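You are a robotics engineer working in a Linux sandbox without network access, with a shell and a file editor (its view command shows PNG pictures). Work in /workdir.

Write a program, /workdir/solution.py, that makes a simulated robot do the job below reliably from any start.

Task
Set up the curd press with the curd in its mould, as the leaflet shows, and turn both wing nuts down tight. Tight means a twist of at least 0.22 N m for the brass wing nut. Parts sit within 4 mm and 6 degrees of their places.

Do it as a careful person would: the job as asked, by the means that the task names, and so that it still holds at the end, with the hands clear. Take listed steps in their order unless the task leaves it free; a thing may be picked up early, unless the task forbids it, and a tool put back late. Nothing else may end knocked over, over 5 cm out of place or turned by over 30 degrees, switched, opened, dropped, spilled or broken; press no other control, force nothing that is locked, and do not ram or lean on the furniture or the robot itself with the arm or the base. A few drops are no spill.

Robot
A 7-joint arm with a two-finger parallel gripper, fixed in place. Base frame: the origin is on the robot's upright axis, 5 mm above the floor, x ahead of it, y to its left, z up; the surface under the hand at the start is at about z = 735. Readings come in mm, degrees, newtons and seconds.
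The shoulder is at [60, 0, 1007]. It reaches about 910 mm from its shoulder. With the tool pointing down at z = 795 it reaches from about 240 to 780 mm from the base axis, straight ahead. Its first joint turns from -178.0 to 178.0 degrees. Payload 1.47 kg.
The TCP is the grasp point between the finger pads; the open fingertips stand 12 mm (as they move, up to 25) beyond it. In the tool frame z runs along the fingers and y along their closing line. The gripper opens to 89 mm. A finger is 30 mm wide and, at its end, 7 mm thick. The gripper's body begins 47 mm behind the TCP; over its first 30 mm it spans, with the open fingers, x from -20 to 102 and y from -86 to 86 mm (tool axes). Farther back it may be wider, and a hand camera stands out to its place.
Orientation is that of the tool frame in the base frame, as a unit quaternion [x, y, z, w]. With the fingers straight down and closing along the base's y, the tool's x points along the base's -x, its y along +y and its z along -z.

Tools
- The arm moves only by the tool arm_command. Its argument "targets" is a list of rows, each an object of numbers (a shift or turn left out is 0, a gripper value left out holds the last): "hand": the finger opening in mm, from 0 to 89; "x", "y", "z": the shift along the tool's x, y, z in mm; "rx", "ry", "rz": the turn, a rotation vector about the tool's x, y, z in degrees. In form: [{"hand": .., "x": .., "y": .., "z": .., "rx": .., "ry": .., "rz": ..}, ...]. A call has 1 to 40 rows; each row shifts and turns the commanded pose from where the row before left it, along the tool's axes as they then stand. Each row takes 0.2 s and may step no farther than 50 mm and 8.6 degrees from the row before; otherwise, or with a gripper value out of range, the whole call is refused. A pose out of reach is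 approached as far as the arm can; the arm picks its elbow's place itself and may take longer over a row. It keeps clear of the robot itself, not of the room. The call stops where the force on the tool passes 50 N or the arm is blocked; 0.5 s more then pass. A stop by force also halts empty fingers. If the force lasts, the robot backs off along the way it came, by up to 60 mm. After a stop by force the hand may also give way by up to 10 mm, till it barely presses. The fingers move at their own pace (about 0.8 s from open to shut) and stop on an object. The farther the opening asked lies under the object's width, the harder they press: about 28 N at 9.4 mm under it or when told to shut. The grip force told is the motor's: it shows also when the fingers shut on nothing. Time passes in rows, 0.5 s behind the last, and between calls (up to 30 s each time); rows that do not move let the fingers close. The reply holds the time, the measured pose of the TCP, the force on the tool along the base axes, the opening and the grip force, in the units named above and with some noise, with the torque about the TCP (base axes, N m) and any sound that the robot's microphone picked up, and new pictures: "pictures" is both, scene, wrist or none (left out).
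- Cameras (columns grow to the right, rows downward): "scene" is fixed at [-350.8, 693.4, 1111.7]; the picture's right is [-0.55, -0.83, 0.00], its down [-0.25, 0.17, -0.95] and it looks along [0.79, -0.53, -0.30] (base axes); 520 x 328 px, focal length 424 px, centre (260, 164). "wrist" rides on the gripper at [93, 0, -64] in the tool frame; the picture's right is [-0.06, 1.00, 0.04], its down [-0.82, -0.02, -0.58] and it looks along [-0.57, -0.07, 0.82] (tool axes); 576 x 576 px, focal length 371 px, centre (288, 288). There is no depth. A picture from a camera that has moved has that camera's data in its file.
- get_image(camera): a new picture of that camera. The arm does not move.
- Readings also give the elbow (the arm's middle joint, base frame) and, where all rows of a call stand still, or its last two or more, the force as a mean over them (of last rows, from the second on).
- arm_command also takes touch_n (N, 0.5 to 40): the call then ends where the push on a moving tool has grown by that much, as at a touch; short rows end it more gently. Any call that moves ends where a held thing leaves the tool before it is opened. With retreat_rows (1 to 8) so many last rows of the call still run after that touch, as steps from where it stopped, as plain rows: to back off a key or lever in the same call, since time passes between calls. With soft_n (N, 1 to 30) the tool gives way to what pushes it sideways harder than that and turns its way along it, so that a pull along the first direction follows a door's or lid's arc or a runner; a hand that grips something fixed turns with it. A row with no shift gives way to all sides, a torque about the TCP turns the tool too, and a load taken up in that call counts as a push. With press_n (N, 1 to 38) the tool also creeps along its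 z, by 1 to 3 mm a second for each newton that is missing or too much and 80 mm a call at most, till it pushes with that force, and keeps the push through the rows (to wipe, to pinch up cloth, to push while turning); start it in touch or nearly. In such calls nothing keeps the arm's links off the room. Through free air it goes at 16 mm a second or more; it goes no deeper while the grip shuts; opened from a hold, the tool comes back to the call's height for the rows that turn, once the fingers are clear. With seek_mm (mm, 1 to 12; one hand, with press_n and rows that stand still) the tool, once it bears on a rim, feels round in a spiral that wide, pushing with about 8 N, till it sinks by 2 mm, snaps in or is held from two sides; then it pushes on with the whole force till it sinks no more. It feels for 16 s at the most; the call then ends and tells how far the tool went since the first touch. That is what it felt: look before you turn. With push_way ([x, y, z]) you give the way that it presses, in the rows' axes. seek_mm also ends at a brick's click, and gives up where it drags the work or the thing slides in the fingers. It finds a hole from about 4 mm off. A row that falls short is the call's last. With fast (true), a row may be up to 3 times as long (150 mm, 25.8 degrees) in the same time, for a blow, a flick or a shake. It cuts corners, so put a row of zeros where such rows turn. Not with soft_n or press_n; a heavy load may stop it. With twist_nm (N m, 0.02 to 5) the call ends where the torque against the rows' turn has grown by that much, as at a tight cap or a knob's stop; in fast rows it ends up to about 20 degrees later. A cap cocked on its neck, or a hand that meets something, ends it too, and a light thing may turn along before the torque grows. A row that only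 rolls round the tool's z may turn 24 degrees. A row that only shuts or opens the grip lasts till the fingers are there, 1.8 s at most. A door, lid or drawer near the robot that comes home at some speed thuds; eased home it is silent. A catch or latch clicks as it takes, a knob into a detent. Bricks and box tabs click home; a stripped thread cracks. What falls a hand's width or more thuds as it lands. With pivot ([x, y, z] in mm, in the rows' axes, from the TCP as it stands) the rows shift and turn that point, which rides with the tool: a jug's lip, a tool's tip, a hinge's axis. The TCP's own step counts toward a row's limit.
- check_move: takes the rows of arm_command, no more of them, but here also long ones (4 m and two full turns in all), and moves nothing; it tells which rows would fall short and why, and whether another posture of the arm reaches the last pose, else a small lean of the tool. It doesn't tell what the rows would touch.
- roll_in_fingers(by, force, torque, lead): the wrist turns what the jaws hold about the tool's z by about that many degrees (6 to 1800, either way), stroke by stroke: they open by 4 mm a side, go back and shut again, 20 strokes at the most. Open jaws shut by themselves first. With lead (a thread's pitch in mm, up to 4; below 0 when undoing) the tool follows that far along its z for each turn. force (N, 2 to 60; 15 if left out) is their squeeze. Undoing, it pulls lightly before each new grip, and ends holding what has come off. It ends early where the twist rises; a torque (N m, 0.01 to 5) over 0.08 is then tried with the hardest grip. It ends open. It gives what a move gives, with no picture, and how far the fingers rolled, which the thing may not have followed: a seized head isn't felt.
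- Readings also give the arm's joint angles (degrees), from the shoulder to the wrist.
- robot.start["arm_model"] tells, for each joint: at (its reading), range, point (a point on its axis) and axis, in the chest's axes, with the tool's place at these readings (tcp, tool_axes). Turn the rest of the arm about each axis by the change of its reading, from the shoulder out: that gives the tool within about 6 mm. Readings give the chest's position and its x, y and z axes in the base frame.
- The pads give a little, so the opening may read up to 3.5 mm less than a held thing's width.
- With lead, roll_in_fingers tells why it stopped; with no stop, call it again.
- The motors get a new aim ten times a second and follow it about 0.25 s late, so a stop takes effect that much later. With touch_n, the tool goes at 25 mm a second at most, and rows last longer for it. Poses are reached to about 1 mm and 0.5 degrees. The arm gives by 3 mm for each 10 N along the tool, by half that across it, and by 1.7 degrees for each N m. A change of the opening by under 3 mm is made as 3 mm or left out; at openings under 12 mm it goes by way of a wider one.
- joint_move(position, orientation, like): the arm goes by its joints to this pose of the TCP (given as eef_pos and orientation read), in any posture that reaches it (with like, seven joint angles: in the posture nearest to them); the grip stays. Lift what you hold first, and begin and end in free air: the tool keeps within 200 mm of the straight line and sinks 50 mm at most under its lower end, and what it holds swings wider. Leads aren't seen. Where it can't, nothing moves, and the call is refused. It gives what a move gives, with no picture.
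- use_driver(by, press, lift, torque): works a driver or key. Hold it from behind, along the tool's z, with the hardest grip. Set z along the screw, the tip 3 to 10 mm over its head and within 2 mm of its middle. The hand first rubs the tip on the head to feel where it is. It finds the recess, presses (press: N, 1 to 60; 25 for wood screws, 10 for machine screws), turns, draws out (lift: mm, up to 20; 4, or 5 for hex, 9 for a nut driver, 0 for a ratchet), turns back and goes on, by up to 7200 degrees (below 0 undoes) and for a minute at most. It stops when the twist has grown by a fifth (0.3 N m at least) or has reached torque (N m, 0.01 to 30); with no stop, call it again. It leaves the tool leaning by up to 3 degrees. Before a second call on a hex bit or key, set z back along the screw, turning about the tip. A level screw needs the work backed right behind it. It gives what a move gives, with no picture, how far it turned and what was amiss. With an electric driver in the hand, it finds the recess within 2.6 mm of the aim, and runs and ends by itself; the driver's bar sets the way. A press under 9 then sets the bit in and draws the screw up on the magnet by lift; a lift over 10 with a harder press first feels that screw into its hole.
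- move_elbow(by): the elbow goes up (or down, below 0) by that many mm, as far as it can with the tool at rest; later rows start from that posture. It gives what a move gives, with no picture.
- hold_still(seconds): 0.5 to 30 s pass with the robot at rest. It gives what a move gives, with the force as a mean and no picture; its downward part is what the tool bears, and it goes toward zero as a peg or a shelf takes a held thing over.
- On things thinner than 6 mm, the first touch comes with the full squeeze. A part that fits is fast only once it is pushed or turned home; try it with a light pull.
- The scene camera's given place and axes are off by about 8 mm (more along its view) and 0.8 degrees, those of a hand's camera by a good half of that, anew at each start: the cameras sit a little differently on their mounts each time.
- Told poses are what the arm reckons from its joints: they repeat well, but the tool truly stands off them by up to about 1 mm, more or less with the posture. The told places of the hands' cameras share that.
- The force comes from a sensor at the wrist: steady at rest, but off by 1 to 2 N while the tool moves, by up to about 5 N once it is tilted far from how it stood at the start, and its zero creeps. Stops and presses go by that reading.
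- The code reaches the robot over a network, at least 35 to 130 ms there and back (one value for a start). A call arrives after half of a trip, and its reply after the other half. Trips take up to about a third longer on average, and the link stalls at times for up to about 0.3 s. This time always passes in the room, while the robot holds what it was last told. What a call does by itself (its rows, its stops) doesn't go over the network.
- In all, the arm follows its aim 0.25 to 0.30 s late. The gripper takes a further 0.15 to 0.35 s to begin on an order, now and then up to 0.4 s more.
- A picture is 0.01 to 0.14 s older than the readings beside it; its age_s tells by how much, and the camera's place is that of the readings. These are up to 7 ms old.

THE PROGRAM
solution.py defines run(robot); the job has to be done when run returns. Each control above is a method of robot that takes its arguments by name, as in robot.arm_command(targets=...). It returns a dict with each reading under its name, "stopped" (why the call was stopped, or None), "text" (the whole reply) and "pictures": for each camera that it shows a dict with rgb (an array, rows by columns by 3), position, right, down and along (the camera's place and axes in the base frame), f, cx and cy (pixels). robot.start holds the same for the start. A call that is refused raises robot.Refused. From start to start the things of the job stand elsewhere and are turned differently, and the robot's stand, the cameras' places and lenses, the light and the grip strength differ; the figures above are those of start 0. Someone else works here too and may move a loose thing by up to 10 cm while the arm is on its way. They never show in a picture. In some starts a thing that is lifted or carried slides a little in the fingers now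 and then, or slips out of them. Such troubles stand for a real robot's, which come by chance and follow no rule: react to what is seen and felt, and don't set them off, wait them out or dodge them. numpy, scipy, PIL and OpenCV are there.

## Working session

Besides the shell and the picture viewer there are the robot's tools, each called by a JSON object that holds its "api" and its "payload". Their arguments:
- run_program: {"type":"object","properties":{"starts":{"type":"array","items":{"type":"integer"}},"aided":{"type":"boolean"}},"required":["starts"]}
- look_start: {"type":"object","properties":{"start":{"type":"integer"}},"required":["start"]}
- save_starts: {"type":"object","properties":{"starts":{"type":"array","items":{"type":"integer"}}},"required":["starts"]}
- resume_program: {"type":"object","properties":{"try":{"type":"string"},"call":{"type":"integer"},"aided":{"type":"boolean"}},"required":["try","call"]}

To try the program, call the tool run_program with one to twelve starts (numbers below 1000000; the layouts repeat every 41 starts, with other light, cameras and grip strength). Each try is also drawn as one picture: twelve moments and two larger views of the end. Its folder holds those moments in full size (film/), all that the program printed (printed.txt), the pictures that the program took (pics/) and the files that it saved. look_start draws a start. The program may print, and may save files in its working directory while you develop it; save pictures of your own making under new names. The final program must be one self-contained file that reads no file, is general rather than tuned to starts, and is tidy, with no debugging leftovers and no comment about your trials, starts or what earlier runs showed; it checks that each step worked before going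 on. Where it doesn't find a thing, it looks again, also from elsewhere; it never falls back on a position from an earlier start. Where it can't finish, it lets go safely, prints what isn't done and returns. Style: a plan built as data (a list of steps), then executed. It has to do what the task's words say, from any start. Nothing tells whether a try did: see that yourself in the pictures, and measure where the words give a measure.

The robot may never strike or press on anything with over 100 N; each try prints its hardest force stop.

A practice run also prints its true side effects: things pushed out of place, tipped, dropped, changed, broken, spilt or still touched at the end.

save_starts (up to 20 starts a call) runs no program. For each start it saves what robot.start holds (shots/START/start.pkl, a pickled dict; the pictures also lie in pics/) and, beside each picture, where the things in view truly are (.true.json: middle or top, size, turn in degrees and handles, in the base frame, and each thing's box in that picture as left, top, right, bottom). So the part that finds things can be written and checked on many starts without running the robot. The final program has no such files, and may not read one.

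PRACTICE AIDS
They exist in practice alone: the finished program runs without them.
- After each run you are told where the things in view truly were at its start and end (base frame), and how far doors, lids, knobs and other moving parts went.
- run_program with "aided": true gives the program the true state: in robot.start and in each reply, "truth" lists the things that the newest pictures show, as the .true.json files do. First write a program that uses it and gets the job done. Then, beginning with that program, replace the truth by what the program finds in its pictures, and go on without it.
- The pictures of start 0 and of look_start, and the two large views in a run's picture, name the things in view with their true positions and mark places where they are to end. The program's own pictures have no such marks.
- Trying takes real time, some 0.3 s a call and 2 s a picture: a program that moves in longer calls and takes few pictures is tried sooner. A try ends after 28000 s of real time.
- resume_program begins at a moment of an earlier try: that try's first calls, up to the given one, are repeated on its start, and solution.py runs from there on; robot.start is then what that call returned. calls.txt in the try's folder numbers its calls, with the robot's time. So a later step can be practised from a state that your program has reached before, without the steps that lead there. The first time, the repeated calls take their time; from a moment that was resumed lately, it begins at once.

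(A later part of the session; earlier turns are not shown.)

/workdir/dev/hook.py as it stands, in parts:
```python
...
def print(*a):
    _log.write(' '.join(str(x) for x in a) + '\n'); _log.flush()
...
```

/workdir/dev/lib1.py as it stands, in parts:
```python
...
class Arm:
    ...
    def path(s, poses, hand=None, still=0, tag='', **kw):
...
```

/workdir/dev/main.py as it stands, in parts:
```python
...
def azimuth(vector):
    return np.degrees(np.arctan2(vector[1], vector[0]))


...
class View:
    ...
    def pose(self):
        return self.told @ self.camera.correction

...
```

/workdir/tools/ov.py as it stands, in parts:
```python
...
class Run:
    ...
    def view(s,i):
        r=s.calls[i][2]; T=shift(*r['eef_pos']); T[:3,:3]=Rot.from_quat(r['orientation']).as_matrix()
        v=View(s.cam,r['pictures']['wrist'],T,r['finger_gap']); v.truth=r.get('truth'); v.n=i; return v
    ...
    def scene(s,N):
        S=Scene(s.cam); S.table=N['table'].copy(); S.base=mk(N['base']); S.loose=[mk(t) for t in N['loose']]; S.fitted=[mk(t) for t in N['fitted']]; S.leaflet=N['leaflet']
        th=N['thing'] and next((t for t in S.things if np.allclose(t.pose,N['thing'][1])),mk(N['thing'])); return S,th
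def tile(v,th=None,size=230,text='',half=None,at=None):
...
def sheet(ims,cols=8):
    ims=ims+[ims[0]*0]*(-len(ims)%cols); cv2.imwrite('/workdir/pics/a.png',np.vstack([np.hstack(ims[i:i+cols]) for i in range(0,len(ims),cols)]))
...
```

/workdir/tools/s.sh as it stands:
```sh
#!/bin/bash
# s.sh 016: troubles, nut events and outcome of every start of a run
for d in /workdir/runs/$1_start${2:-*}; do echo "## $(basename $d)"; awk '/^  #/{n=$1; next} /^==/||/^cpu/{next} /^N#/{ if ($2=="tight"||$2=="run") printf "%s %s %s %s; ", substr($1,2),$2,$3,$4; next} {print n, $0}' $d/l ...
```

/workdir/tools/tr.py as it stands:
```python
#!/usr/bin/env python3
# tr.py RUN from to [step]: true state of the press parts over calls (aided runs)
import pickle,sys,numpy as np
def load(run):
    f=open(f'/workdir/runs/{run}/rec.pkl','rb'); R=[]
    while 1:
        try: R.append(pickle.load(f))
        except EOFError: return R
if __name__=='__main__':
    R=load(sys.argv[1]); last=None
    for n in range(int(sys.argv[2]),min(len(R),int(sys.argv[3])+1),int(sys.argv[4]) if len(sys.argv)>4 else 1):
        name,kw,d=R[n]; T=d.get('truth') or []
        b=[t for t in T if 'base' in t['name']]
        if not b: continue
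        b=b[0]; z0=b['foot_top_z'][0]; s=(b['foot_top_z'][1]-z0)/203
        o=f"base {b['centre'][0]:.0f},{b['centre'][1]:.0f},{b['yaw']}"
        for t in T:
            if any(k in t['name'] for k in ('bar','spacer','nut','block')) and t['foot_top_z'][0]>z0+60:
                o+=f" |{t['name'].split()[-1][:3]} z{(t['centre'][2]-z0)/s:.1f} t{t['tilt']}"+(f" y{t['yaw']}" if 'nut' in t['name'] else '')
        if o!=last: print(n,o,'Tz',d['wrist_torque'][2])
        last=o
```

{"api": "run_program", "payload": {"starts": [5,8,10,24,26,27], "aided": true}}

```text
start 5: the program ran to its end; ended at 1720 s after 665 calls; force stops 0; side effects: none; picture: runs/023_start5/film.png
truly, at the start (base frame, mm): curd press base middle [587.0, 167.0, 829.0], turned -90.0 degrees; steel drip dish middle [449.0, 359.0, 745.0], turned -74.0 degrees; white mould middle [441.0, 494.0, 766.0], turned -57.0 degrees; round curd middle [678.0, 480.0, 755.0], turned -178.0 degrees; blue follower disc middle [406.0, 588.0, 753.0], turned -168.0 degrees; wooden pusher block middle [566.0, -137.0, 757.0], turned 107.0 degrees; pressure bar middle [672.0, -202.0, 744.0], turned 37.0 degrees; black spacer middle [659.0, -94.0, 744.0], turned -112.0 degrees; black spacer middle [464.0, 44.0, 744.0], turned -21.0 degrees; brass wing nut middle [707.0, -4.0, 743.0], turned -179.0 degrees; brass wing nut middle [661.0, -307.0, 743.0], turned -78.0 degrees; small slate board middle [553.0, 480.0, 738.0], turned -89.0 degrees
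truly, at the end (base frame, mm): curd press base middle [587.0, 167.0, 829.0], turned -90.0 degrees; steel drip dish middle [586.0, 168.0, 782.0], turned -60.0 degrees; white mould middle [586.0, 168.0, 806.0], turned -66.0 degrees; round curd middle [587.0, 168.0, 799.0], turned -150.0 degrees; blue follower disc middle [587.0, 167.0, 836.0], turned -173.0 degrees; wooden pusher block middle [587.0, 166.0, 850.0], turned 169.0 degrees; pressure bar middle [586.0, 166.0, 880.0], turned 90.0 degrees; black spacer middle [586.0, 88.0, 897.0], turned -51.0 degrees; black spacer middle [587.0, 245.0, 897.0], turned 162.0 degrees; brass wing nut middle [586.0, 88.0, 916.0], turned 150.0 degrees; brass wing nut middle [587.0, 246.0, 916.0], turned 115.0 degrees; leaflet middle [842.0, 176.0, 878.0], turned -81.0 degrees
truly, parts that move: baking counter top first drawer slides from 0 (shut) to 435 (open) mm: 0 at the start, 0 to 0 on the way, 0 at the end; baking counter second first drawer slides from 0 (shut) to 435 (open) mm: 0 at the start, 0 to 0 on the way, 0 at the end

start 8: the program ran to its end; ended at 1681 s after 625 calls; force stops 0; side effects: none; picture: runs/023_start8/film.png
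truly, at the start (base frame, mm): curd press base middle [300.0, 302.0, 836.0], turned -26.0 degrees; steel drip dish middle [94.0, 415.0, 746.0], turned 123.0 degrees; white mould middle [-5.0, 612.0, 768.0], turned -49.0 degrees; round curd middle [196.0, 510.0, 756.0], turned -49.0 degrees; blue follower disc middle [624.0, 99.0, 754.0], turned 4.0 degrees; wooden pusher block middle [-32.0, 438.0, 758.0], turned 43.0 degrees; pressure bar middle [638.0, 250.0, 744.0], turned -119.0 degrees; black spacer middle [565.0, 231.0, 744.0], turned 61.0 degrees; black spacer middle [760.0, 200.0, 744.0], turned 137.0 degrees; brass wing nut middle [473.0, 234.0, 743.0], turned 20.0 degrees; brass wing nut middle [434.0, 178.0, 743.0], turned 59.0 degrees
truly, at the end (base frame, mm): curd press base middle [299.0, 301.0, 836.0], turned -26.0 degrees; steel drip dish middle [299.0, 301.0, 785.0], turned 105.0 degrees; white mould middle [299.0, 300.0, 811.0], turned -127.0 degrees; blue follower disc middle [299.0, 301.0, 843.0], turned 55.0 degrees; wooden pusher block middle [298.0, 300.0, 859.0], turned -45.0 degrees; pressure bar middle [299.0, 301.0, 891.0], turned 155.0 degrees; black spacer middle [376.0, 264.0, 909.0], turned 57.0 degrees; black spacer middle [222.0, 337.0, 909.0], turned 19.0 degrees; brass wing nut middle [222.0, 338.0, 929.0], turned 61.0 degrees; brass wing nut middle [376.0, 265.0, 930.0], turned -28.0 degrees; leaflet middle [495.0, 548.0, 866.0], turned -28.0 degrees
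truly, parts that move: baking counter top first drawer slides from 0 (shut) to 435 (open) mm: 0 at the start, 0 to 0 on the way, 0 at the end

start 10: the program ran to its end; ended at 1511 s after 557 calls; force stops 0; side effects: none; picture: runs/023_start10/film.png
truly, at the start (base frame, mm): curd press base middle [505.0, 253.0, 837.0], turned 112.0 degrees; steel drip dish middle [272.0, 373.0, 749.0], turned -51.0 degrees; white mould middle [666.0, 120.0, 770.0], turned -18.0 degrees; round curd middle [233.0, 618.0, 759.0], turned 59.0 degrees; blue follower disc middle [160.0, 476.0, 757.0], turned 67.0 degrees; wooden pusher block middle [394.0, 474.0, 761.0], turned -43.0 degrees; pressure bar middle [798.0, 52.0, 747.0], turned 69.0 degrees; black spacer middle [687.0, 218.0, 747.0], turned 14.0 degrees; black spacer middle [748.0, -161.0, 747.0], turned 154.0 degrees; brass wing nut middle [727.0, -83.0, 747.0], turned 98.0 degrees; brass wing nut middle [654.0, -48.0, 747.0], turned 79.0 degrees; yellow mug middle [848.0, -306.0, 957.0], turned -103.0 degrees
truly, at the end (base frame, mm): curd press base middle [504.0, 253.0, 837.0], turned 112.0 degrees; steel drip dish middle [503.0, 253.0, 787.0], turned -90.0 degrees; white mould middle [504.0, 254.0, 812.0], turned 74.0 degrees; blue follower disc middle [504.0, 254.0, 843.0], turned 66.0 degrees; wooden pusher block middle [505.0, 255.0, 859.0], turned -24.0 degrees; pressure bar middle [504.0, 254.0, 890.0], turned 112.0 degrees; black spacer middle [534.0, 177.0, 908.0], turned 122.0 degrees; black spacer middle [474.0, 330.0, 907.0], turned 92.0 degrees; brass wing nut middle [474.0, 330.0, 927.0], turned -178.0 degrees; brass wing nut middle [535.0, 176.0, 927.0], turned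 150.0 degrees; leaflet middle [723.0, 408.0, 870.0], turned -50.0 degrees
truly, parts that move: baking counter top first drawer slides from 0 (shut) to 435 (open) mm: 0 at the start, 0 to 0 on the way, 0 at the end; baking counter second first drawer slides from 0 (shut) to 435 (open) mm: 0 at the start, 0 to 0 on the way, 0 at the end

start 24: the program ran to its end; ended at 1448 s after 614 calls; force stops 0; side effects: none; picture: runs/023_start24/film.png
truly, at the start (base frame, mm): curd press base middle [385.0, 274.0, 833.0], turned -150.0 degrees; steel drip dish middle [215.0, 391.0, 743.0], turned -46.0 degrees; white mould middle [149.0, 536.0, 765.0], turned 106.0 degrees; round curd middle [222.0, 652.0, 753.0], turned -171.0 degrees; blue follower disc middle [109.0, 629.0, 751.0], turned -28.0 degrees; wooden pusher block middle [550.0, 101.0, 755.0], turned -23.0 degrees; pressure bar middle [632.0, 47.0, 741.0], turned 31.0 degrees; black spacer middle [512.0, -80.0, 741.0], turned -106.0 degrees; black spacer middle [666.0, 2.0, 741.0], turned 13.0 degrees; brass wing nut middle [452.0, 174.0, 740.0], turned 89.0 degrees; brass wing nut middle [585.0, -87.0, 740.0], turned 51.0 degrees; leaflet middle [600.0, 428.0, 872.0], turned -58.0 degrees
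truly, at the end (base frame, mm): curd press base middle [385.0, 274.0, 833.0], turned -150.0 degrees; steel drip dish middle [386.0, 274.0, 782.0], turned -144.0 degrees; white mould middle [385.0, 273.0, 808.0], turned 94.0 degrees; blue follower disc middle [385.0, 274.0, 840.0], turned -45.0 degrees; wooden pusher block middle [386.0, 274.0, 856.0], turned 91.0 degrees; pressure bar middle [385.0, 274.0, 888.0], turned 30.0 degrees; black spacer middle [458.0, 316.0, 906.0], turned -55.0 degrees; black spacer middle [311.0, 231.0, 906.0], turned 60.0 degrees; brass wing nut middle [312.0, 231.0, 927.0], turned 13.0 degrees; leaflet middle [600.0, 428.0, 872.0], turned -58.0 degrees
truly, parts that move: pod machine lid turns from 0 (shut) to 95 (open) degrees: -0 at the start, -0 to -0 on the way, -0 at the end

start 26: the program ran to its end; ended at 880 s after 469 calls; force stops 0; side effects: none; picture: runs/023_start26/film.png
truly, at the start (base frame, mm): curd press base middle [413.0, 312.0, 843.0], turned -19.0 degrees; steel drip dish middle [215.0, 415.0, 758.0], turned -24.0 degrees; white mould middle [67.0, 425.0, 779.0], turned -7.0 degrees; round curd middle [264.0, 540.0, 774.0], turned 69.0 degrees; blue follower disc middle [600.0, 110.0, 766.0], turned 156.0 degrees; wooden pusher block middle [0.0, 457.0, 770.0], turned -174.0 degrees; pressure bar middle [724.0, 228.0, 756.0], turned 30.0 degrees; black spacer middle [705.0, 55.0, 757.0], turned -42.0 degrees; black spacer middle [831.0, 31.0, 757.0], turned -48.0 degrees; brass wing nut middle [873.0, 141.0, 756.0], turned 34.0 degrees; brass wing nut middle [604.0, 266.0, 756.0], turned -144.0 degrees
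truly, at the end (base frame, mm): curd press base middle [413.0, 312.0, 843.0], turned -19.0 degrees; steel drip dish middle [414.0, 312.0, 796.0], turned 168.0 degrees; white mould middle [413.0, 311.0, 820.0], turned -126.0 degrees; blue follower disc middle [600.0, 110.0, 766.0], turned 156.0 degrees; wooden pusher block middle [0.0, 457.0, 770.0], turned -174.0 degrees; pressure bar middle [724.0, 228.0, 756.0], turned 30.0 degrees; black spacer middle [705.0, 55.0, 757.0], turned -42.0 degrees; black spacer middle [831.0, 31.0, 757.0], turned -48.0 degrees; brass wing nut middle [873.0, 141.0, 756.0], turned 34.0 degrees; brass wing nut middle [604.0, 266.0, 756.0], turned -144.0 degrees; small slate board middle [234.0, 579.0, 751.0], turned -29.0 degrees; dining light switch rocker middle [225.0, 914.0, 1301.0], turned to 7.0 degrees (shut -7.0, open 7.0)
truly, parts that move: dining light switch rocker turns from -7 (shut) to 7 (open) degrees: 7 at the start, 7 to 7 on the way, 7 at the end

start 27: the program ran to its end; ended at 1720 s after 629 calls; force stops 0; side effects: none; picture: runs/023_start27/film.png
truly, at the start (base frame, mm): curd press base middle [634.0, 120.0, 835.0], turned 46.0 degrees; steel drip dish middle [399.0, 292.0, 742.0], turned -69.0 degrees; white mould middle [319.0, 521.0, 765.0], turned -46.0 degrees; round curd middle [564.0, 315.0, 753.0], turned 24.0 degrees; blue follower disc middle [336.0, 378.0, 751.0], turned 135.0 degrees; wooden pusher block middle [480.0, 187.0, 755.0], turned -43.0 degrees; pressure bar middle [767.0, -112.0, 740.0], turned -55.0 degrees; black spacer middle [808.0, -37.0, 740.0], turned -24.0 degrees; black spacer middle [792.0, -260.0, 740.0], turned 94.0 degrees; brass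 wing nut middle [678.0, -110.0, 740.0], turned -55.0 degrees; brass wing nut middle [775.0, 47.0, 740.0], turned -172.0 degrees
truly, at the end (base frame, mm): curd press base middle [634.0, 119.0, 835.0], turned 45.0 degrees; steel drip dish middle [635.0, 119.0, 783.0], turned -155.0 degrees; white mould middle [635.0, 119.0, 810.0], turned -102.0 degrees; blue follower disc middle [634.0, 119.0, 842.0], turned 82.0 degrees; wooden pusher block middle [635.0, 119.0, 859.0], turned 27.0 degrees; pressure bar middle [634.0, 119.0, 891.0], turned 45.0 degrees; black spacer middle [574.0, 57.0, 910.0], turned -23.0 degrees; black spacer middle [696.0, 181.0, 910.0], turned -8.0 degrees; brass wing nut middle [573.0, 56.0, 931.0], turned 129.0 degrees; brass wing nut middle [696.0, 181.0, 931.0], turned 171.0 degrees; leaflet middle [835.0, 322.0, 868.0], turned -51.0 degrees
truly, parts that move: baking counter top first drawer slides from 0 (shut) to 435 (open) mm: 0 at the start, 0 to 0 on the way, 0 at the end
```

```bash
cd /workdir; tools/s.sh 023
```

```text
## 023_start10
#371 run 1800 0.0; #491 run 1980 0.03; #514 tight 2134 0.43; #544 tight 2180 0.6; #553 tight 2142 0.48; #557 DONE
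## 023_start24
#41 drip dish in ring: drip dish wasn't taken: fingers didn't get round it
#367 run 1800 0.03; #382 second nut: nut slipped out of fingers
#414 second nut: nut wasn't taken: fingers didn't get round it
#447 second nut: nut wasn't taken: fingers didn't get round it
#480 second nut: nut wasn't taken: fingers didn't get round it
#513 second nut: nut wasn't taken: fingers didn't get round it
#546 second nut: nut wasn't taken: fingers didn't get round it
#579 second nut: nut wasn't taken: fingers didn't get round it
#612 second nut: nut wasn't taken: fingers didn't get round it
#614 Not done: second nut; run second nut down; tighten both nuts evenly
## 023_start26
#117 curd in mould: curd isn't seen on its seat
#167 curd in mould: curd is nowhere to be seen
#217 curd in mould: curd is nowhere to be seen
#267 curd in mould: curd is nowhere to be seen
#317 curd in mould: curd is nowhere to be seen
#367 curd in mould: curd is nowhere to be seen
#417 curd in mould: curd is nowhere to be seen
#467 curd in mould: curd is nowhere to be seen
#469 Not done: curd in mould; lay follower on curd; set pusher block over knob; slide bar over rods; first spacer; second spacer; first nut; run first nut down; second nut; run second nut down; tighten both nuts evenly
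## 023_start27
#381 run 1800 0.02; #505 run 1980 0.03; #524 run 2160 -0.01; #543 run 2339 -0.01; #562 run 2520 0.02; #586 tight 2669 0.45; #616 tight 2701 0.53; #625 tight 2677 0.44; #629 DONE
## 023_start5
#303 first nut: nut slipped out of fingers
#439 run 1800 0.02; #471 second nut: nut slipped out of fingers
#609 run 1980 0.1; #635 tight 2002 0.45; #652 tight 2038 0.46; #661 tight 2010 0.43; #665 DONE
## 023_start8
#230 second spacer: spacer wasn't taken: fingers didn't shut on its width
#389 run 1800 0.0; #495 run 1980 -0.05; #514 run 2160 -0.05; #533 run 2340 -0.01; #552 run 2520 -0.01; #571 run 2700 0.04; #591 tight 2707 0.45; #611 tight 2807 0.48; #621 tight 2715 0.55; #625 DONE
```

```bash
cd /workdir && cat tools/n.sh tools/w.py tools/ov.py; tools/n.sh 023_start24 372 416 | cut -c1-200
```

```text
#!/bin/bash
# n.sh 013_start0 [from to]: notes, or all lines between two call numbers
f=/workdir/runs/$1/log.txt
if [ -z "$2" ]; then grep -v '^  #' $f; else awk "/^  #$2 /{p=1} /^  #$(($3+1)) /{p=0} p" $f | sed -E "s/ t[0-9.]+ / /; s/'pictures': 'wrist'/P/; s/ \[-?[0-9]+(, -?[0-9]+){5}, (-?[0-9]+)\]/ j\2/; s/, /,/g; s/['{}]//g"; fi | sed -E 's/ +/ /g; s/\[ /[/g; s/ \]/]/g; s/(\.[0-9]{3})[0-9]+/\1/g; s/ yaw -?0.0//; s/ truetilt 0//; s/ tilt 0 s [0-9.]+//' | cut -c1-220
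#!/usr/bin/env python3
# w.py RUN name from to: calls with the true state of the named thing nearest the tool
import sys,numpy as np
sys.path.insert(0,'/workdir/tools')
from tr import load
R=load(sys.argv[1])
for n in range(int(sys.argv[3]),int(sys.argv[4])+1):
    name,kw,d=R[n]; T=[t for t in d.get('truth') or [] if sys.argv[2] in t['name']]; p=np.array(d['eef_pos'])
    t=min(T,key=lambda t:np.linalg.norm(p-t['centre'])) if T else None
    f=lambda v,k=0:','.join(f'{x:.{k}f}' for x in v)
    s=(d['stopped'] or '').split(';')[0].split(': ')[-1].replace('the force on the tool changed by as much as was asked','TOUCH')[:28]
    snd=[l for l in d['text'].split('\n') if 'sound' in l or 'heard' in l]
    print(n,name[0]+'P'*bool(d['pictures']),f(p),'F',f(d.get('mean force',d['force'])),'g',d['finger_gap'],round(d['finger_force'],1),s,'|',t and f"{f(t['centre'])} t{t['tilt']} y{t['yaw']:.0f}",*snd)
import sys,time,pickle; sys.path[:0]=['/workdir/tools','/workdir/dev']
from common import load_run,glob,Rot
from main import *
import main
np.set_printoptions(precision=1,suppress=True,linewidth=200)
SH={s.name:s for s in [BASE]+LOOSE_PARTS}
TN={'press base':'curd press base','drip dish':'steel drip dish','mould':'white mould','curd':'round curd','follower':'blue follower disc','pusher block':'wooden pusher block','pressure bar':'pressure bar','spacer':'black spacer','wing nut':'brass wing nut'}
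def err(th,tr):
    ts=[t for t in tr or [] if t['name']==TN[th.shape.name]]
    if not ts: return np.full(4,np.nan)
    t=min(ts,key=lambda t:norm(th.middle-t['centre'])); e=th.middle-t['centre']; e[2]=th.foot-t['foot_top_z'][0]
    return np.r_[e,wrap(2*(azimuth(th.pose[:3,0])-t['yaw']))/2*bool(th.shape.period)]
mk=lambda t:t and Thing(SH[t[0]],t[1].copy(),t[2])
class Run:
    def __init__(s,name):
        d='/workdir/runs/'+name; s.name=name; s.calls=load_run(d); s.notes=[]; f=open(d+'/notes.pkl','rb')
        while True:
            try: s.notes.append(pickle.load(f))
            except EOFError: break
        s.cam=Camera(*s.notes[-1]['cam']) if s.notes else Camera()
        s.pics=[i for i,c in enumerate(s.calls) if 'wrist' in c[2]['pictures']]
    def view(s,i):
        r=s.calls[i][2]; T=shift(*r['eef_pos']); T[:3,:3]=Rot.from_quat(r['orientation']).as_matrix()
        v=View(s.cam,r['pictures']['wrist'],T,r['finger_gap']); v.truth=r.get('truth'); v.n=i; return v
    def before(s,n,k=1): return [s.view(i) for i in [i for i in s.pics if i<=n][-k:]]
    def scene(s,N):
        S=Scene(s.cam); S.table=N['table'].copy(); S.base=mk(N['base']); S.loose=[mk(t) for t in N['loose']]; S.fitted=[mk(t) for t in N['fitted']]; S.leaflet=N['leaflet']
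        th=N['thing'] and next((t for t in S.things if np.allclose(t.pose,N['thing'][1])),mk(N['thing'])); return S,th
def tile(v,th=None,size=230,text='',half=None,at=None):
    if th is None: c,h,pts=np.array([288,288]),288,[]
    else:
        pts=v.project(np.vstack([outline(v,th.solids,6)[0]]+[apply(th.pose,r*th.scale) for r in th.shape.rims]))
        q=np.clip(pts,0,576); c=((q.min(0)+q.max(0))/2).astype(int); h=int(np.ptp(q,axis=0).max()*.6)+8
    if at is not None: c=np.clip(v.project(at).astype(int),0,576)
    h=half or h
    im=cv2.resize(np.pad(v.rgb[...,::-1],((h,h),(h,h),(0,0)))[c[1]:c[1]+2*h,c[0]:c[0]+2*h],(size,size),interpolation=cv2.INTER_CUBIC if size>2*h else cv2.INTER_AREA)
    for u in pts: cv2.circle(im,tuple(int(x) for x in np.round((u-c+h+.5)*size/2/h-.5)),1 if size>300 else 0,(0,0,255),-1)
    im=im[::-1,::-1].copy(); cv2.putText(im,f'{v.n} {text}',(2,12),0,.42,(0,255,255)); return im
def sheet(ims,cols=8):
    ims=ims+[ims[0]*0]*(-len(ims)%cols); cv2.imwrite('/workdir/pics/a.png',np.vstack([np.hstack(ims[i:i+cols]) for i in range(0,len(ims),cols)]))
if __name__=='__main__':
    import re
    ims=[]
    for name in sys.argv[1].split(','):
        R=Run(name)
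        for N in R.notes:
            if re.search(sys.argv[2],f"#{N['n']} {N['text']} {(N['thing'] or N['held'] or [''])[0]}"):
                for v in R.before(N['n'],int(sys.argv[3]) if N['thing'] else 1):
                    th=mk(N['thing'] or N['held'])
                    if th and not N['thing']: th.pose=v.tool@th.pose
                    ims.append(tile(v,th,int(sys.argv[4]),N['text'][:12]))
    sheet(ims,min(len(ims),1800//int(sys.argv[4])))
 #372 j [453.2,211.3,1022.3] F [0.1,-0.3,0.1] Tz 0.01 gap 35.6 0.0 j-55 
 #373 j [452.8,211.0,938.3] F [-0.1,-0.2,0.0] Tz 0.02 gap 35.6 0.0 j-55 
 #374 a [452.9,211.1,938.8] F [0.23,-0.33,0.07] Tz 0.02 gap 35.6 0.1 j-55 P 
 #375 j [450.2,169.3,933.2] F [0.5,-0.3,0.1] Tz 0.04 gap 35.6 0.1 j91 
 #376 j [450.4,169.0,846.7] F [0.1,-0.3,-0.1] Tz 0.02 gap 35.6 0.1 j82 
 #377 a [450.6,168.9,847.2] F [0.53,-0.38,0.31] Tz 0.05 gap 35.6 0.1 j82 P 
N#377 tracked wing nut [451.8 173.3 740.7] foot 0.0 tilt 90 s 1.000 ERR [-0.2 -0.7 0.2] yaw -0.4 truetilt 90
 #378 j [451.0,173.5,845.2] F [0.0,-0.3,0.0] Tz 0.02 gap 35.6 0.0 j115 
 #379 a [451.1,173.1,757.7] F [0.1,-0.3,0.2] Tz 0.02 gap 35.6 0.0 j116 touch_n: 4.0 
 #380 a [450.9,174.0,758.9] F [0.11,-0.23,0.09] Tz 0.01 gap 35.6 0.0 j116 P 
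 #381 a [450.9,173.9,758.8] F [0.11,-0.22,0.02] Tz 0.01 gap 22.8 28.1 j116 
N#381 gripped held ERR [0.7 -0.7 1.2] yaw 0.4 truetilt 90
 #382 a [450.8,173.3,844.4] F [0.1,-0.4,0.0] Tz 0.02 gap 0.0 22.9 j115 stopped in row 6: the held thing left the tool 
put on the second wing nut: the wing nut slipped out of the fingers
 #383 a [450.8,173.3,844.4] F [0.05,-0.38,-0.1] Tz 0.01 gap 14.8 0.1 j115 
 #384 a [450.3,173.2,1015.4] F [0.2,-0.3,-0.1] Tz 0.01 gap 14.8 0.0 j115 
 #385 a [450.4,173.3,1015.2] F [0.16,-0.26,-0.09] Tz 0.01 gap 88.8 0.1 j115 
 #386 j [384.9,273.2,1031.6] F [0.1,-0.5,0.0] Tz 0.01 gap 88.8 0.0 j149 
 #387 a [385.0,273.4,1031.8] F [0.1,-0.42,0.02] Tz 0.02 gap 88.8 0.2 j149 P 
 #388 j [384.8,273.5,1031.6] F [0.1,-0.3,0.0] Tz 0.01 gap 88.8 0.0 j89 
 #389 a [384.8,273.5,1031.6] F [0.16,-0.27,-0.03] Tz 0.01 gap 88.8 0.0 j89 P 
 #390 j [384.7,273.7,1031.6] F [0.2,-0.3,0.2] Tz 0.02 gap 88.8 0.0 j29 
 #391 a [384.8,273.7,1031.6] F [0.14,-0.31,0.12] Tz 0.02 gap 88.8 0.0 j29 P 
 #392 j [385.1,273.5,1031.7] F [0.0,-0.3,0.0] Tz 0.01 gap 88.8 0.1 j-29 
 #393 a [385.1,273.5,1031.7] F [0.08,-0.34,-0.03] Tz 0.01 gap 88.8 0.1 j-29 P 
 #394 j [385.2,274.1,1032.1] F [0.1,-0.3,-0.1] Tz 0.01 gap 88.8 0.1 j-90 
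 #395 a [384.9,273.8,1032.1] F [0.01,-0.23,-0.08] Tz 0.02 gap 88.8 0.0 j-90 P 
 #396 j [385.0,273.7,1032.3] F [0.2,-0.3,-0.1] Tz 0.01 gap 88.8 0.1 j-150 
 #397 a [385.1,273.7,1032.3] F [0.19,-0.34,-0.08] Tz 0.01 gap 88.8 0.0 j-150 P 
N#397 base press base [385. 274. 750.3] foot -1.9 ERR [0. 0. -1.7] yaw 0.3
 #398 a [385.1,273.7,1032.3] F [0.19,-0.34,-0.06] Tz 0.01 gap 88.8 0.0 j-150 
 #399 j [508.8,199.9,985.7] F [0.0,-0.2,-0.1] Tz 0.01 gap 88.8 0.1 j0 
 #400 a [508.6,200.2,986.0] F [0.02,-0.18,0.0] Tz 0.01 gap 88.8 0.0 j0 P 
 #401 j [399.4,208.6,985.5] F [0.1,-0.3,0.1] Tz 0.01 gap 88.8 0.1 j-111 
 #402 a [399.6,208.5,985.5] F [0.12,-0.36,0.0] Tz 0.01 gap 88.8 0.1 j-111 P 
 #403 j [446.6,109.8,986.1] F [0.2,-0.3,0.0] Tz 0.01 gap 88.8 0.1 j111 
 #404 a [446.7,109.9,986.1] F [0.15,-0.19,0.02] Tz 0.01 gap 88.8 0.1 j111 P 
 #405 a [446.7,109.9,986.1] F [0.16,-0.16,-0.01] Tz 0.01 gap 56.0 0.2 j111 
 #406 j [385.4,225.5,1005.5] F [0.0,-0.3,-0.1] Tz 0.01 gap 56.0 0.1 j-111 
 #407 a [385.3,225.6,1005.4] F [0.07,-0.29,-0.09] Tz 0.01 gap 56.0 0.0 j-111 P 
 #408 j [385.3,225.5,1022.2] F [0.1,-0.1,0.0] Tz 0.01 gap 56.0 0.1 j-111 
 #409 j [445.0,185.8,1022.3] F [-0.1,-0.4,0.3] Tz 0.0 gap 56.0 0.0 j64 
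 #410 j [444.7,185.9,845.9] F [0.4,-0.1,0.3] Tz 0.03 gap 56.0 0.0 j52 
 #411 a [444.6,185.9,845.8] F [0.07,-0.24,0.25] Tz 0.0 gap 56.0 0.1 j52 P 
N#411 tracked wing nut [443.2 189.8 743.7] foot 0.0 ERR [0.2 -0.2 0.2] yaw -1.9
 #412 j [446.1,185.6,847.0] F [0.0,-0.3,0.2] Tz 0.0 gap 56.0 0.0 j53 
 #413 a [445.6,187.0,786.2] F [0.2,-0.3,0.4] Tz -0.01 gap 56.0 0.1 j48 touch_n: 4.0 stopped in row 23: TOUCH 
 #414 a [444.9,186.0,846.5] F [-0.2,-0.3,0.0] Tz -0.01 gap 56.0 0.0 j53 
N#414 doubt wing nut [443.2 189.8 743.7] foot 0.0 ERR [0.2 -0.2 0.2] yaw -1.9
put on the second wing nut: the wing nut wasnt taken: the fingers didnt get round it
 #415 a [445.4,185.8,1014.7] F [0.1,-0.4,0.2] Tz 0.0 gap 56.0 0.0 j64 
 #416 a [445.5,186.0,1014.3] F [-0.04,-0.34,0.06] Tz -0.01 gap 88.8 0.1 j64 
```

```bash
cd /workdir && tools/n.sh 023_start26 85 118 | cut -c1-200
```

```text
 #85 j [426.3,300.9,1037.8] F [0.3,-0.6,-0.3] Tz 0.01 gap 88.8 0.0 j-121 
 #86 j [397.3,322.7,1038.0] F [-0.1,-0.8,0.2] Tz 0.0 gap 88.8 0.1 j62 
 #87 j [397.4,322.9,963.7] F [0.0,-0.4,0.2] Tz 0.0 gap 88.8 0.0 j62 
 #88 a [397.3,323.0,964.1] F [0.14,-0.71,0.04] Tz 0.0 gap 88.8 0.1 j62 P 
N#88 fitted off 0.6 match 0.753 0.398 mould [412.7 311.9 819.6] foot 41.3 ERR [-0.3 -0.1 -0.1]
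== put the curd in the mould
 #89 a [397.3,323.0,964.1] F [0.15,-0.67,0.04] Tz 0.01 gap 74.1 0.0 j62 
 #90 j [397.7,322.6,1037.5] F [-0.4,-0.8,-0.3] Tz 0.0 gap 74.1 0.1 j62 
 #91 j [256.7,557.9,1037.5] F [0.0,-0.9,-0.2] Tz 0.01 gap 74.1 0.0 j121 
 #92 j [257.4,557.1,918.2] F [0.0,-0.4,0.0] Tz 0.01 gap 74.1 0.2 j122 
 #93 a [257.0,556.9,918.5] F [0.08,-0.46,0.06] Tz 0.0 gap 74.1 0.1 j122 P 
 #94 j [263.1,539.5,878.0] F [0.2,-1.1,0.0] Tz 0.02 gap 74.1 0.0 j-5 
 #95 a [263.1,539.7,878.0] F [0.01,-0.81,0.04] Tz 0.01 gap 74.1 0.0 j-5 P 
N#95 tracked curd [263.7 539.7 772.8] foot 5.6 ERR [-0.3 -0.3 -0.8]
 #96 j [262.9,539.7,877.0] F [-0.1,-0.6,0.2] Tz 0.01 gap 74.1 0.0 j-4 
 #97 a [263.9,539.3,793.3] F [0.0,-0.5,0.1] Tz 0.0 gap 74.1 0.0 j-4 touch_n: 4.0 
 #98 a [264.1,540.6,792.6] F [0.1,-0.87,-0.19] Tz 0.0 gap 74.1 0.1 j-4 P 
 #99 a [264.0,540.5,792.5] F [0.13,-0.8,-0.13] Tz 0.0 gap 55.9 0.0 j-4 
 #100 a [263.9,540.1,792.3] F [0.05,-0.94,0.29] Tz 0.01 gap 52.0 0.9 j-4 stopped in row 4: the held thing left the tool 
 #101 a [263.8,540.2,792.2] F [0.14,-0.82,-0.18] Tz 0.01 gap 52.4 1.3 j-4 
 #102 a [263.9,540.3,792.8] F [0.19,-0.59,0.69] Tz 0.0 gap 48.1 4.0 j-4 
N#102 gripped held ERR [-0.3 -1.4 -0.8]
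 #103 a [263.7,540.1,877.1] F [0.2,-0.6,-1.2] Tz 0.01 gap 47.6 3.8 j-4 
 #104 j [412.5,311.3,1001.0] F [-0.1,-0.9,-0.9] Tz 0.01 gap 47.6 3.8 j25 
 #105 a [412.7,311.6,1000.8] F [0.11,-0.64,-0.87] Tz 0.01 gap 47.6 4.0 j25 P 
N#105 over seat held ERR [-1.9 -0.5 0.1]
 #106 a [412.8,311.6,904.8] F [-0.1,-0.5,-0.9] Tz 0.02 gap 47.6 3.6 j25 touch_n: 4.0 
 #107 a [412.9,312.3,904.8] F [-0.06,-0.64,-0.76] Tz 0.01 gap 47.6 3.1 j25 
N#107 gate held ERR [-1.7 0.2 0.1]
 #108 a [412.8,312.2,874.1] F [0.4,-0.7,-0.9] Tz 0.02 gap 47.6 3.6 j25 touch_n: 3 
N#108 left -1.5 held ERR [-1.8 0.1 -0.5]
 #109 a [412.7,312.3,874.5] F [0.01,-0.67,-0.33] Tz 0.01 gap 61.6 0.0 j25 
 #110 a [412.2,312.3,1043.4] F [-0.1,-0.7,-0.6] Tz 0.01 gap 61.6 0.0 j26 
 #111 a [412.2,312.3,1043.6] F [0.02,-0.73,-0.39] Tz 0.01 gap 88.3 0.1 j26 
 #112 j [426.8,300.3,956.5] F [0.3,-0.5,-0.2] Tz 0.01 gap 88.3 0.2 j-121 
 #113 a [426.9,300.3,956.5] F [0.34,-0.57,-0.09] Tz 0.01 gap 88.3 0.1 j-121 P 
 #114 j [427.3,300.4,1037.3] F [-0.3,0.0,-0.1] Tz 0.0 gap 88.3 0.0 j-121 
 #115 j [397.7,323.8,1038.0] F [-0.2,-0.9,-0.1] Tz 0.01 gap 88.3 0.0 j62 
 #116 j [397.5,323.2,956.2] F [-0.2,-0.6,-0.2] Tz 0.01 gap 88.3 0.0 j62 
 #117 a [397.5,323.1,956.2] F [-0.19,-0.52,-0.27] Tz 0.0 gap 88.3 0.1 j62 P 
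N#117 fitted off 2.7 match 0.030 0.052 curd [412.8 309.2 811.7] foot 44.5 ERR [-0.2 -0.8 -0.9]
put the curd in the mould: the curd isnt seen on its seat
 #118 a [397.2,322.8,1017.0] F [0.5,-0.7,-0.3] Tz 0.0 gap 88.3 0.0 j61 
```

```bash
cd /workdir && cat src/6_planning.py src/2_kit.py
```

```text
# ---------------------------------------------------------------- planning

HOVER = 85.0  # how far over a grasp the hand stops to look
HAND_BODY = [np.vstack([lattice((-25, 25), (-52, 52), (-47,)),
                        lattice((-37, 37), (-52, 52), (-90, -150))]),
             lattice((-55, -30), (-17, 17), (-125, -85)),
             np.vstack([lattice((78, 112), (-18, 18), (-80, -44)),
                        lattice((30, 45), (-18, 18), (-130, -100))]),
             np.vstack([circle(44, z, count=12) for z in (-150, -290)])]
LINKS = [(1, 3, 65), (3, 5, 50), (5, 6, 50)]  # from joint, to joint, radius


@lru_cache(maxsize=None)
def hand_solids(gap):
    knuckles = lattice((-15, 15), np.array([-1, 1]) * (50 + 0.42 * gap), (-63, -44))
    return finger_solids(gap) + [knuckles] + HAND_BODY


class Space:
    """The room that the arm has among the obstacles, with its fingers opened so far."""

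    def __init__(self, linkage, scene, gap, load=(), without=()):
        self.linkage, self.level, self.obstacles = linkage, scene.level, scene.obstacles(without)
        solids = hand_solids(round(gap)) + list(load)
        planes = [np.unique(ConvexHull(solid).equations.round(3), axis=0) for solid in solids]
        self.planes, self.firsts = np.vstack(planes), np.cumsum([0, *map(len, planes[:-1])])
        self.body = np.vstack(hand_solids(round(gap))[-5:])
        self.corners = np.vstack(solids)

    def clearance(self, joints, reaching_down=False):
        """The distance to the nearest obstacle. Fingers that reach down may near the table."""
        tool, points, _ = self.linkage.forward(joints)
        least = apply(tool, self.body if reaching_down else self.corners)[:, 2].min() - self.level
        local = apply(inverse(tool), self.obstacles)
        local = local[(abs(local - (0, 0, -110)) < (170, 170, 240)).all(axis=1)]
        if len(local):
            heights = local @ self.planes[:, :3].T + self.planes[:, 3]
            least = min(least, np.maximum.reduceat(heights, self.firsts, axis=1).min())
        for first, second, radius in LINKS:
            lowest, link = points[[first, second], 2].min() - radius, points[second] - points[first]
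            offsets = self.obstacles[self.obstacles[:, 2] > lowest - 50] - points[first]
            offsets -= np.clip(offsets @ link / (link @ link), 0, 1)[:, None] * link
            least = min(least, lowest - self.level, norm(offsets).min(initial=1e3) - radius)
        return least

    def along(self, postures):
        """The least clearance on a way that goes by the joints from posture to posture."""
        return min(self.clearance(joints) for start, end in zip(postures, postures[1:])
                   for joints in np.linspace(start, end, 2 + int(
                       (abs(end - start) / (2, 2, 4, 3, 5, 5, 10)).max())))

    def descent(self, pose, height):
        """The least clearance on the way down to a pose, and how strained the arm is there."""
        postures = []
        for lift in np.linspace(0, height, 2 + int(height / 45)):
            postures.append(self.linkage.posture(raised(pose, lift)))
            if postures[-1] is None:
                return -np.inf, np.inf
        strain = (abs(postures[0][4]) / 8 + abs(postures[0][6]) / 40
                  + np.ptp(postures, axis=0)[4] / 2 + max(0, 50 - np.min(postures, axis=0)[3]) / 2)
        return min(self.clearance(joints, True) for joints in postures), strain

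    def over(self, pose, height):
        """A pose this high above the table over the given one, or as near to that as is in reach.

        It keeps the lean, unless the forearm would have to roll far for it.
        """
        inward = -direction(self.linkage.bearing(origin(pose)))
        attitudes = (pose, hand_pose(azimuth(pose[:3, 1]) + 90))
        for pull, attitude in itertools.product(range(0, 300, 30), attitudes):
            waypoint = moved_to(attitude, np.r_[pose[:2, 3], self.level + height] + pull * inward)
            joints = self.linkage.posture(waypoint)
            if joints is not None and abs(joints[4]) < 35:
                return waypoint
        return None

    def route(self, start, joints, goal):
        """The poses on the lowest clear way to a goal."""
        if self.linkage.posture(goal) is None:
            raise Trouble("a place is out of reach")
        enough = min(30, self.clearance(joints) - 3, self.clearance(self.linkage.posture(goal)) - 3)
        best, best_clearance = None, min(5, enough)
        for height in (0, 200, 290, 370, 450):
            stops = [self.over(end, height) for end in (start, goal)
                     if end[2, 3] < self.level + height - 10]
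            stops = [stop for stop in stops if stop is not None] + [goal]
            clearance = self.along([joints] + [self.linkage.posture(stop) for stop in stops])
            if clearance >= enough:
                return stops
            if clearance > best_clearance:
                best, best_clearance = stops, clearance
        if best is None:
            raise Trouble("the arm has no clear way")
        return best


@dataclass(eq=False)
class Grasp:
    grip: Grip
    pose: np.ndarray
    opening: float
    square: bool  # the fingers lie along the part's axis, so that it can be fitted
    cost: float


def grasps(thing):
    """All the ways to put the fingers round a thing, whatever stands near it."""
    scale, foot, fallen = thing.scale, thing.foot, round(tilt(thing.pose) / 90)
    for grip in GRIPS[thing.shape]:
        width, opening = grip.width * scale, min(89, grip.width * scale + grip.room)
        tip = tip_reach(width)
        tips = lattice((-15, 15), (-opening / 2 - 7, opening / 2 + 7), (tip,))
        for heading in grip.headings:
            frame = (thing.pose @ shift(grip.along * scale, 0, grip.height * scale)
                     @ hand_pose(heading) @ shift(y=grip.aside * scale) @ turn(x=grip.cant))
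            if abs(frame[2, 1]) > 0.2:
                continue
            contacts = apply(frame, [(0, -width / 2, 0), (0, width / 2, 0)])
            cants = (0, -10, 10, -16, 16) if thing.shape.period else (0,)
            for pitch, cant in itertools.product(range(-180, 180, 5), cants):
                pose = frame @ turn(y=pitch) @ turn(x=cant)
                lean = 180 - tilt(pose)
                if lean > 61 or grip.aside and pitch:
                    continue
                rights_it = abs(pitch) <= (60, 30, 120)[fallen] and abs(grip.cant) < 45
                pose = pose @ shift(z=grip.depth + min(abs(pitch), 30) / 10 - tip)
                if rights_it:  # the fingers have to be clear of the table once it stands
                    sunk = grip.floor * scale - apply(inverse(thing.pose) @ pose, tips)[:, 2].min()
                    pose = shift(*max(0, sunk + 1) * thing.pose[:3, 2]) @ pose
                pose = raised(pose, max(0, foot + 2 - apply(pose, tips)[:, 2].min()))
                on_pads = apply(inverse(pose), contacts)
                bite = tip + abs(cant) / 2.5 - on_pads[:, 2].max()
                if abs(on_pads[:, 0]).max() > 12 or bite < 0.5:
                    continue
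                square = grip is GRIPS[thing.shape][0] and pitch == cant == 0 and tilt(thing.pose) < 3
                cost = 0 if square else lean / 2 + 100 * (max(fallen, 1) + (not rights_it))
                cost += 2 * abs(cant) + 30 * (abs(grip.cant) > 45) + 200 * (bite < 2.5)
                yield Grasp(grip, pose, opening, square, cost)


def crowding(clearance):
    return np.interp(clearance, (2, 6, 12, 30), (120, 40, 12, 0), left=np.inf)


def best_grasp(linkage, scene, thing):
    """The grasp that brings the thing nearest to being fitted, with the most room; or None."""
    best, spaces = None, {}
    for grasp in sorted(grasps(thing), key=lambda grasp: grasp.cost):
        if best and grasp.cost >= best.cost:
            break
        if grasp.grip not in spaces:
            spaces[grasp.grip] = Space(linkage, scene, grasp.opening, without=[thing])
        clearance, strain = spaces[grasp.grip].descent(grasp.pose, HOVER)
        grasp.cost += crowding(clearance) + strain
        if grasp.cost < (best.cost if best else np.inf):
            best = grasp
    return best


def free_places(linkage, scene, radius):
    """Places on the table for a thing of that radius, the roomiest and handiest first."""
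    room = cKDTree(scene.obstacles()[:, :2]).query(scene.places[:, :2])[0]
    room = np.minimum(room, scene.bareness + 10) - radius
    merit = np.minimum(room, 80) - np.maximum(abs(linkage.distance(scene.places) - 500) - 40, 0) / 4
    merit[room < 15] = -np.inf
    places = []
    while len(places) < 6 and merit.max() > -np.inf:
        places.append(np.r_[scene.places[merit.argmax(), :2], scene.level])
        merit[norm(scene.places - places[-1]) < 60] = -np.inf
    return places


def best_rest(linkage, scene, held, attitude, opening):
    """Where to set a held thing down for a better grasp: upright, or as near to that as may be."""
    space = Space(linkage, scene, opening, held.solids)
    restings = [np.eye(4), attitude]
    if tilt(attitude) > 135:
        restings.append(attitude @ inverse(held.pose) @ turn(y=-90) @ held.pose)
    best, best_cost = None, np.inf
    for rank, place in enumerate(free_places(linkage, scene, held.shape.points[:, 1].max())):
        for resting, quarter in itertools.product(restings, (0, 90, -90, 45, -45, 150)):
            closing = azimuth((resting @ inverse(held.pose))[:3, 1])
            thing = Thing(held.shape, turn(z=linkage.bearing(place) - 90 + quarter - closing)
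                          @ resting, held.scale)
            thing.pose = shift(*place - (*thing.middle[:2], thing.foot)) @ thing.pose
            if cKDTree(scene.places[scene.bareness < 20]).query(thing.points)[0].min() < 15:
                continue
            clearance, strain = space.descent(thing.pose @ inverse(held.pose), HOVER)
            cost = 4 * rank + crowding(clearance - 5) + strain
            if cost + (100 if tilt(resting) > 45 else 0) < best_cost:
                grasp = best_grasp(linkage, scene, thing)
                if grasp and cost + grasp.cost < best_cost:
                    best, best_cost = thing, cost + grasp.cost
    if best is None:
        raise Trouble(f"there is no room to set the {held.shape.name} down")
    return best


def best_delivery(linkage, scene, held, seat, height, opening, roll=0):
    """The tool's pose, with the most room, that brings a held thing down onto its seat.

    From there the hand can roll on by the given angle.
    """
    space = Space(linkage, scene, opening, without=scene.fitted)
    poses = [seat @ turn(z=-yaw) @ inverse(held.pose)
             for yaw in range(0, 360, 180 if held.shape is BAR else 10)]
    descents = [space.descent(pose, height) for pose in poses]
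    costs = [crowding(clearance) + strain for clearance, strain in descents]
    costs = np.max([np.roll(costs, -step) for step in range(1 + roll // 10)], axis=0)
    if costs.min() == np.inf:
        raise Trouble(f"the hand can't bring the {held.shape.name} to its place")
    return poses[costs.argmin()]
# ---------------------------------------------------------------- the kit
# Nominal sizes, each from the middle of the part's underside. The kit's scale is measured.

NOMINAL_TABLE_Z, SLATE_TOP, LEAFLET_ASPECT = 735.0, 6.0, 0.8
ROD_X, ROD_TOP, BASE_TOP = 85.0, 203.0, 40.0
THREAD_START, THREAD_PITCH = 192.0, 1.25
WING = [(7, 3), (19, 11), (22, 17), (22, 20.5), (19.5, 23), (16.5, 23), (7, 12.5)]


@dataclass(frozen=True, eq=False)
class Shape:
    name: str
    colour: str
    solids: list  # convex pieces, as points; together they make the outline
    rims: list = field(default_factory=list)  # circular edges that face up
    period: int = 0  # the turn about z after which it looks the same; 0 if it is round
    rests: tuple = (0,)  # the turns about x in which it can lie, the likeliest first
    skin: list = field(default_factory=list)  # points on it, where its corners lie far apart
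    hollow: str = ""  # which of two like ends is open

    @cached_property
    def points(self):
        return np.vstack(self.solids)


TABLE = Shape("table", "table", [lattice((-280, 280), (-530, 530), (0,))], period=180)
BASE = Shape("press base", "wood",
             [np.vstack([lattice((-125, 125), (-85, 85), (3, 37)),
                         lattice((-123, 123), (-83, 83), (0, 40))])],
             [circle(3.3, ROD_TOP, x) for x in (-ROD_X, ROD_X)], 180,
             skin=[lattice(np.linspace(-125, 125, 26), np.linspace(-85, 85, 18), (BASE_TOP,))]
             + [circle(4, z, x, 4) for x in (-ROD_X, ROD_X) for z in np.arange(ROD_TOP, 40, -8)])
DISH = Shape("drip dish", "steel", [lathe((30, 0), (55, 21), (54.5, 22))])  # its wall mirrors
MOULD = Shape("mould", "white", [lathe((32.5, 0), (33.5, 1), (33.5, 66))],
              rests=(0, 90), hollow="top")
CURD = Shape("curd", "cream", [lathe((26, 0), (28.3, 5), (29, 21), (28.3, 37), (26, 42))],
             rests=(0, 90))
FOLLOWER = Shape("follower", "blue", [lathe((28.3, 0), (29.3, 1), (29.3, 11), (28.3, 12)),
                                      lathe((11, 12), (11, 35), (9, 38))])
BLOCK = Shape("pusher block", "wood", [lathe((21.5, 0), (21.5, 44.5), (20, 46))],
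              rests=(0, 90), hollow="bottom")
BAR = Shape("pressure bar", "wood", [lattice((-112, 112), (-18, 18), (0, 18))],
            [circle(5, 18, x) for x in (-ROD_X, ROD_X)], 180,
            skin=[lattice(np.linspace(-112, 112, 29), (-18, 0, 18), (18,))])
SPACER = Shape("spacer", "black", [lathe((10.3, 0), (11, 1), (11, 17), (10.3, 18))], rests=(0, 90))
NUT = Shape("wing nut", "brass",
            [lathe((8.5, 0), (7.7, 13))]
            + [np.array([(side * x, y, z) for x, z in WING for y in (-1.7, 1.7)])
               for side in (-1, 1)], period=180, rests=(90, 121, 0))
LOOSE_PARTS = [BAR, DISH, MOULD, CURD, FOLLOWER, BLOCK, NUT, NUT, SPACER, SPACER]  # largest first


@dataclass(frozen=True)
class Grip:
    """A way to hold a part. The fingers may pitch about their closing line."""
    width: float
    height: float  # of the point between the pads, on the part's axis
    depth: float  # how far the fingertips pass that point
    room: float  # how much wider the fingers open
    headings: tuple = tuple(range(0, 360, 15))
    floor: float = 0.0  # the fingers have to stay above this height
    aside: float = 0.0  # how far off the axis the point lies, along the closing line
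    along: float = 0.0  # and how far along the part's x
    cant: float = 0.0  # of the closing line
    slack: float = 0.0  # how much narrower it may turn out


RIM = Grip(5.2, 15, 6, 12, aside=51.9, cant=9)
HUB = Grip(16.8, 9, 5, 18, (0, 180))
WING_TIPS = Grip(43.3, 18.5, 9, 13, (90, 270))
NUT_ENDS = [Grip(width, height, 9, 14, (0, 180), cant=cant, slack=width - 12.5)
            for width, height, cant in ((21.5, 10.7, 90), (23.5, 8.6, 59), (23.5, 8.6, -59))]
# The first grip of each part is the one for fitting it; the others only move it.
GRIPS = {
    DISH: [RIM],
    MOULD: [Grip(66.8, 54, 7, 20)],
    CURD: [Grip(58, 27, 8, 20, slack=7)],
    FOLLOWER: [Grip(22, 28, 7, 20, floor=12)],
    BLOCK: [Grip(42.8, 34, 8, 18)],
    BAR: [Grip(36, 11, 8, 16, (0, 180), along=along) for along in (0, -35, 35)],
    SPACER: [Grip(22, 11, 7, 14), Grip(22, 16.5, 6, 14)],
    NUT: [HUB, WING_TIPS, *NUT_ENDS],
}
```

```bash
cd /workdir && python3 - <<'P'
import sys; sys.path.insert(0,'tools')
from ov import *
R=Run('023_start26'); ims=[]
for i in (105,113,117): ims.append(tile(R.view(i),None,480))
R=Run('023_start24')
for i in (407,411): ims.append(tile(R.view(i),None,480))
sheet(ims,3)
for N in R.notes:
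    if N['n']==411:
        S,th=R.scene(N)
        for t in S.things: print(t.shape.name,t.middle,azimuth(t.pose[:3,0]))
        print(S.base.pose)
print(R.calls[413][2]['text'][:600])
P
```

```text
press base [385.  274.  750.3] 30.279404486265186
drip dish [385.1 273.4 783. ] -99.72059551373484
mould [384.9 274.  808. ] -9.720595513734793
curd [388.  274.7 798.9] -19.720595513734796
follower [385.  273.9 840.9] -19.720595513734796
pusher block [385.2 274.  855.8] 120.27940448626522
pressure bar [385.2 274.1 887.8] 30.39082624952375
spacer [312.  230.9 905.5] 40.279404486265186
spacer [458.2 316.5 905.5] 50.279404486265165
wing nut [311.6 231.2 933.7] 10.279404486265204
wing nut [443.2 189.8 743.7] 31.083403716211585
[[  0.9  -0.5   0.  385. ]
 [  0.5   0.9   0.  274. ]
 [  0.    0.    1.  730.3]
 [  0.    0.    0.    1. ]]
time: 1011.1
eef_pos: [445.6, 187.0, 786.2]
orientation: [0.85, -0.479, -0.189, -0.107]
force: [0.2, -0.3, 0.4]
wrist_torque: [0.04, -0.01, -0.01]
finger_gap: 56.0
finger_force: 0.1
joint angles: [13.3, 15.7, 3.0, 131.0, 33.9, 45.4, 48.4]
elbow: [186.1, 33.0, 1275.1]
joints allow a turn about the tool's z of: [130.0, -290.0]
chest position: [-0.1, -0.0, 1007.1]
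chest axes: [[1.0, 0.0, 0.0], [0.0, 1.0, 0.0], [0.0, 0.0, 1.0]]
stopped in row 23: the force on the tool changed by as much as was asked; the commanded pose now lies on the row's line, as far along as the tool got
```

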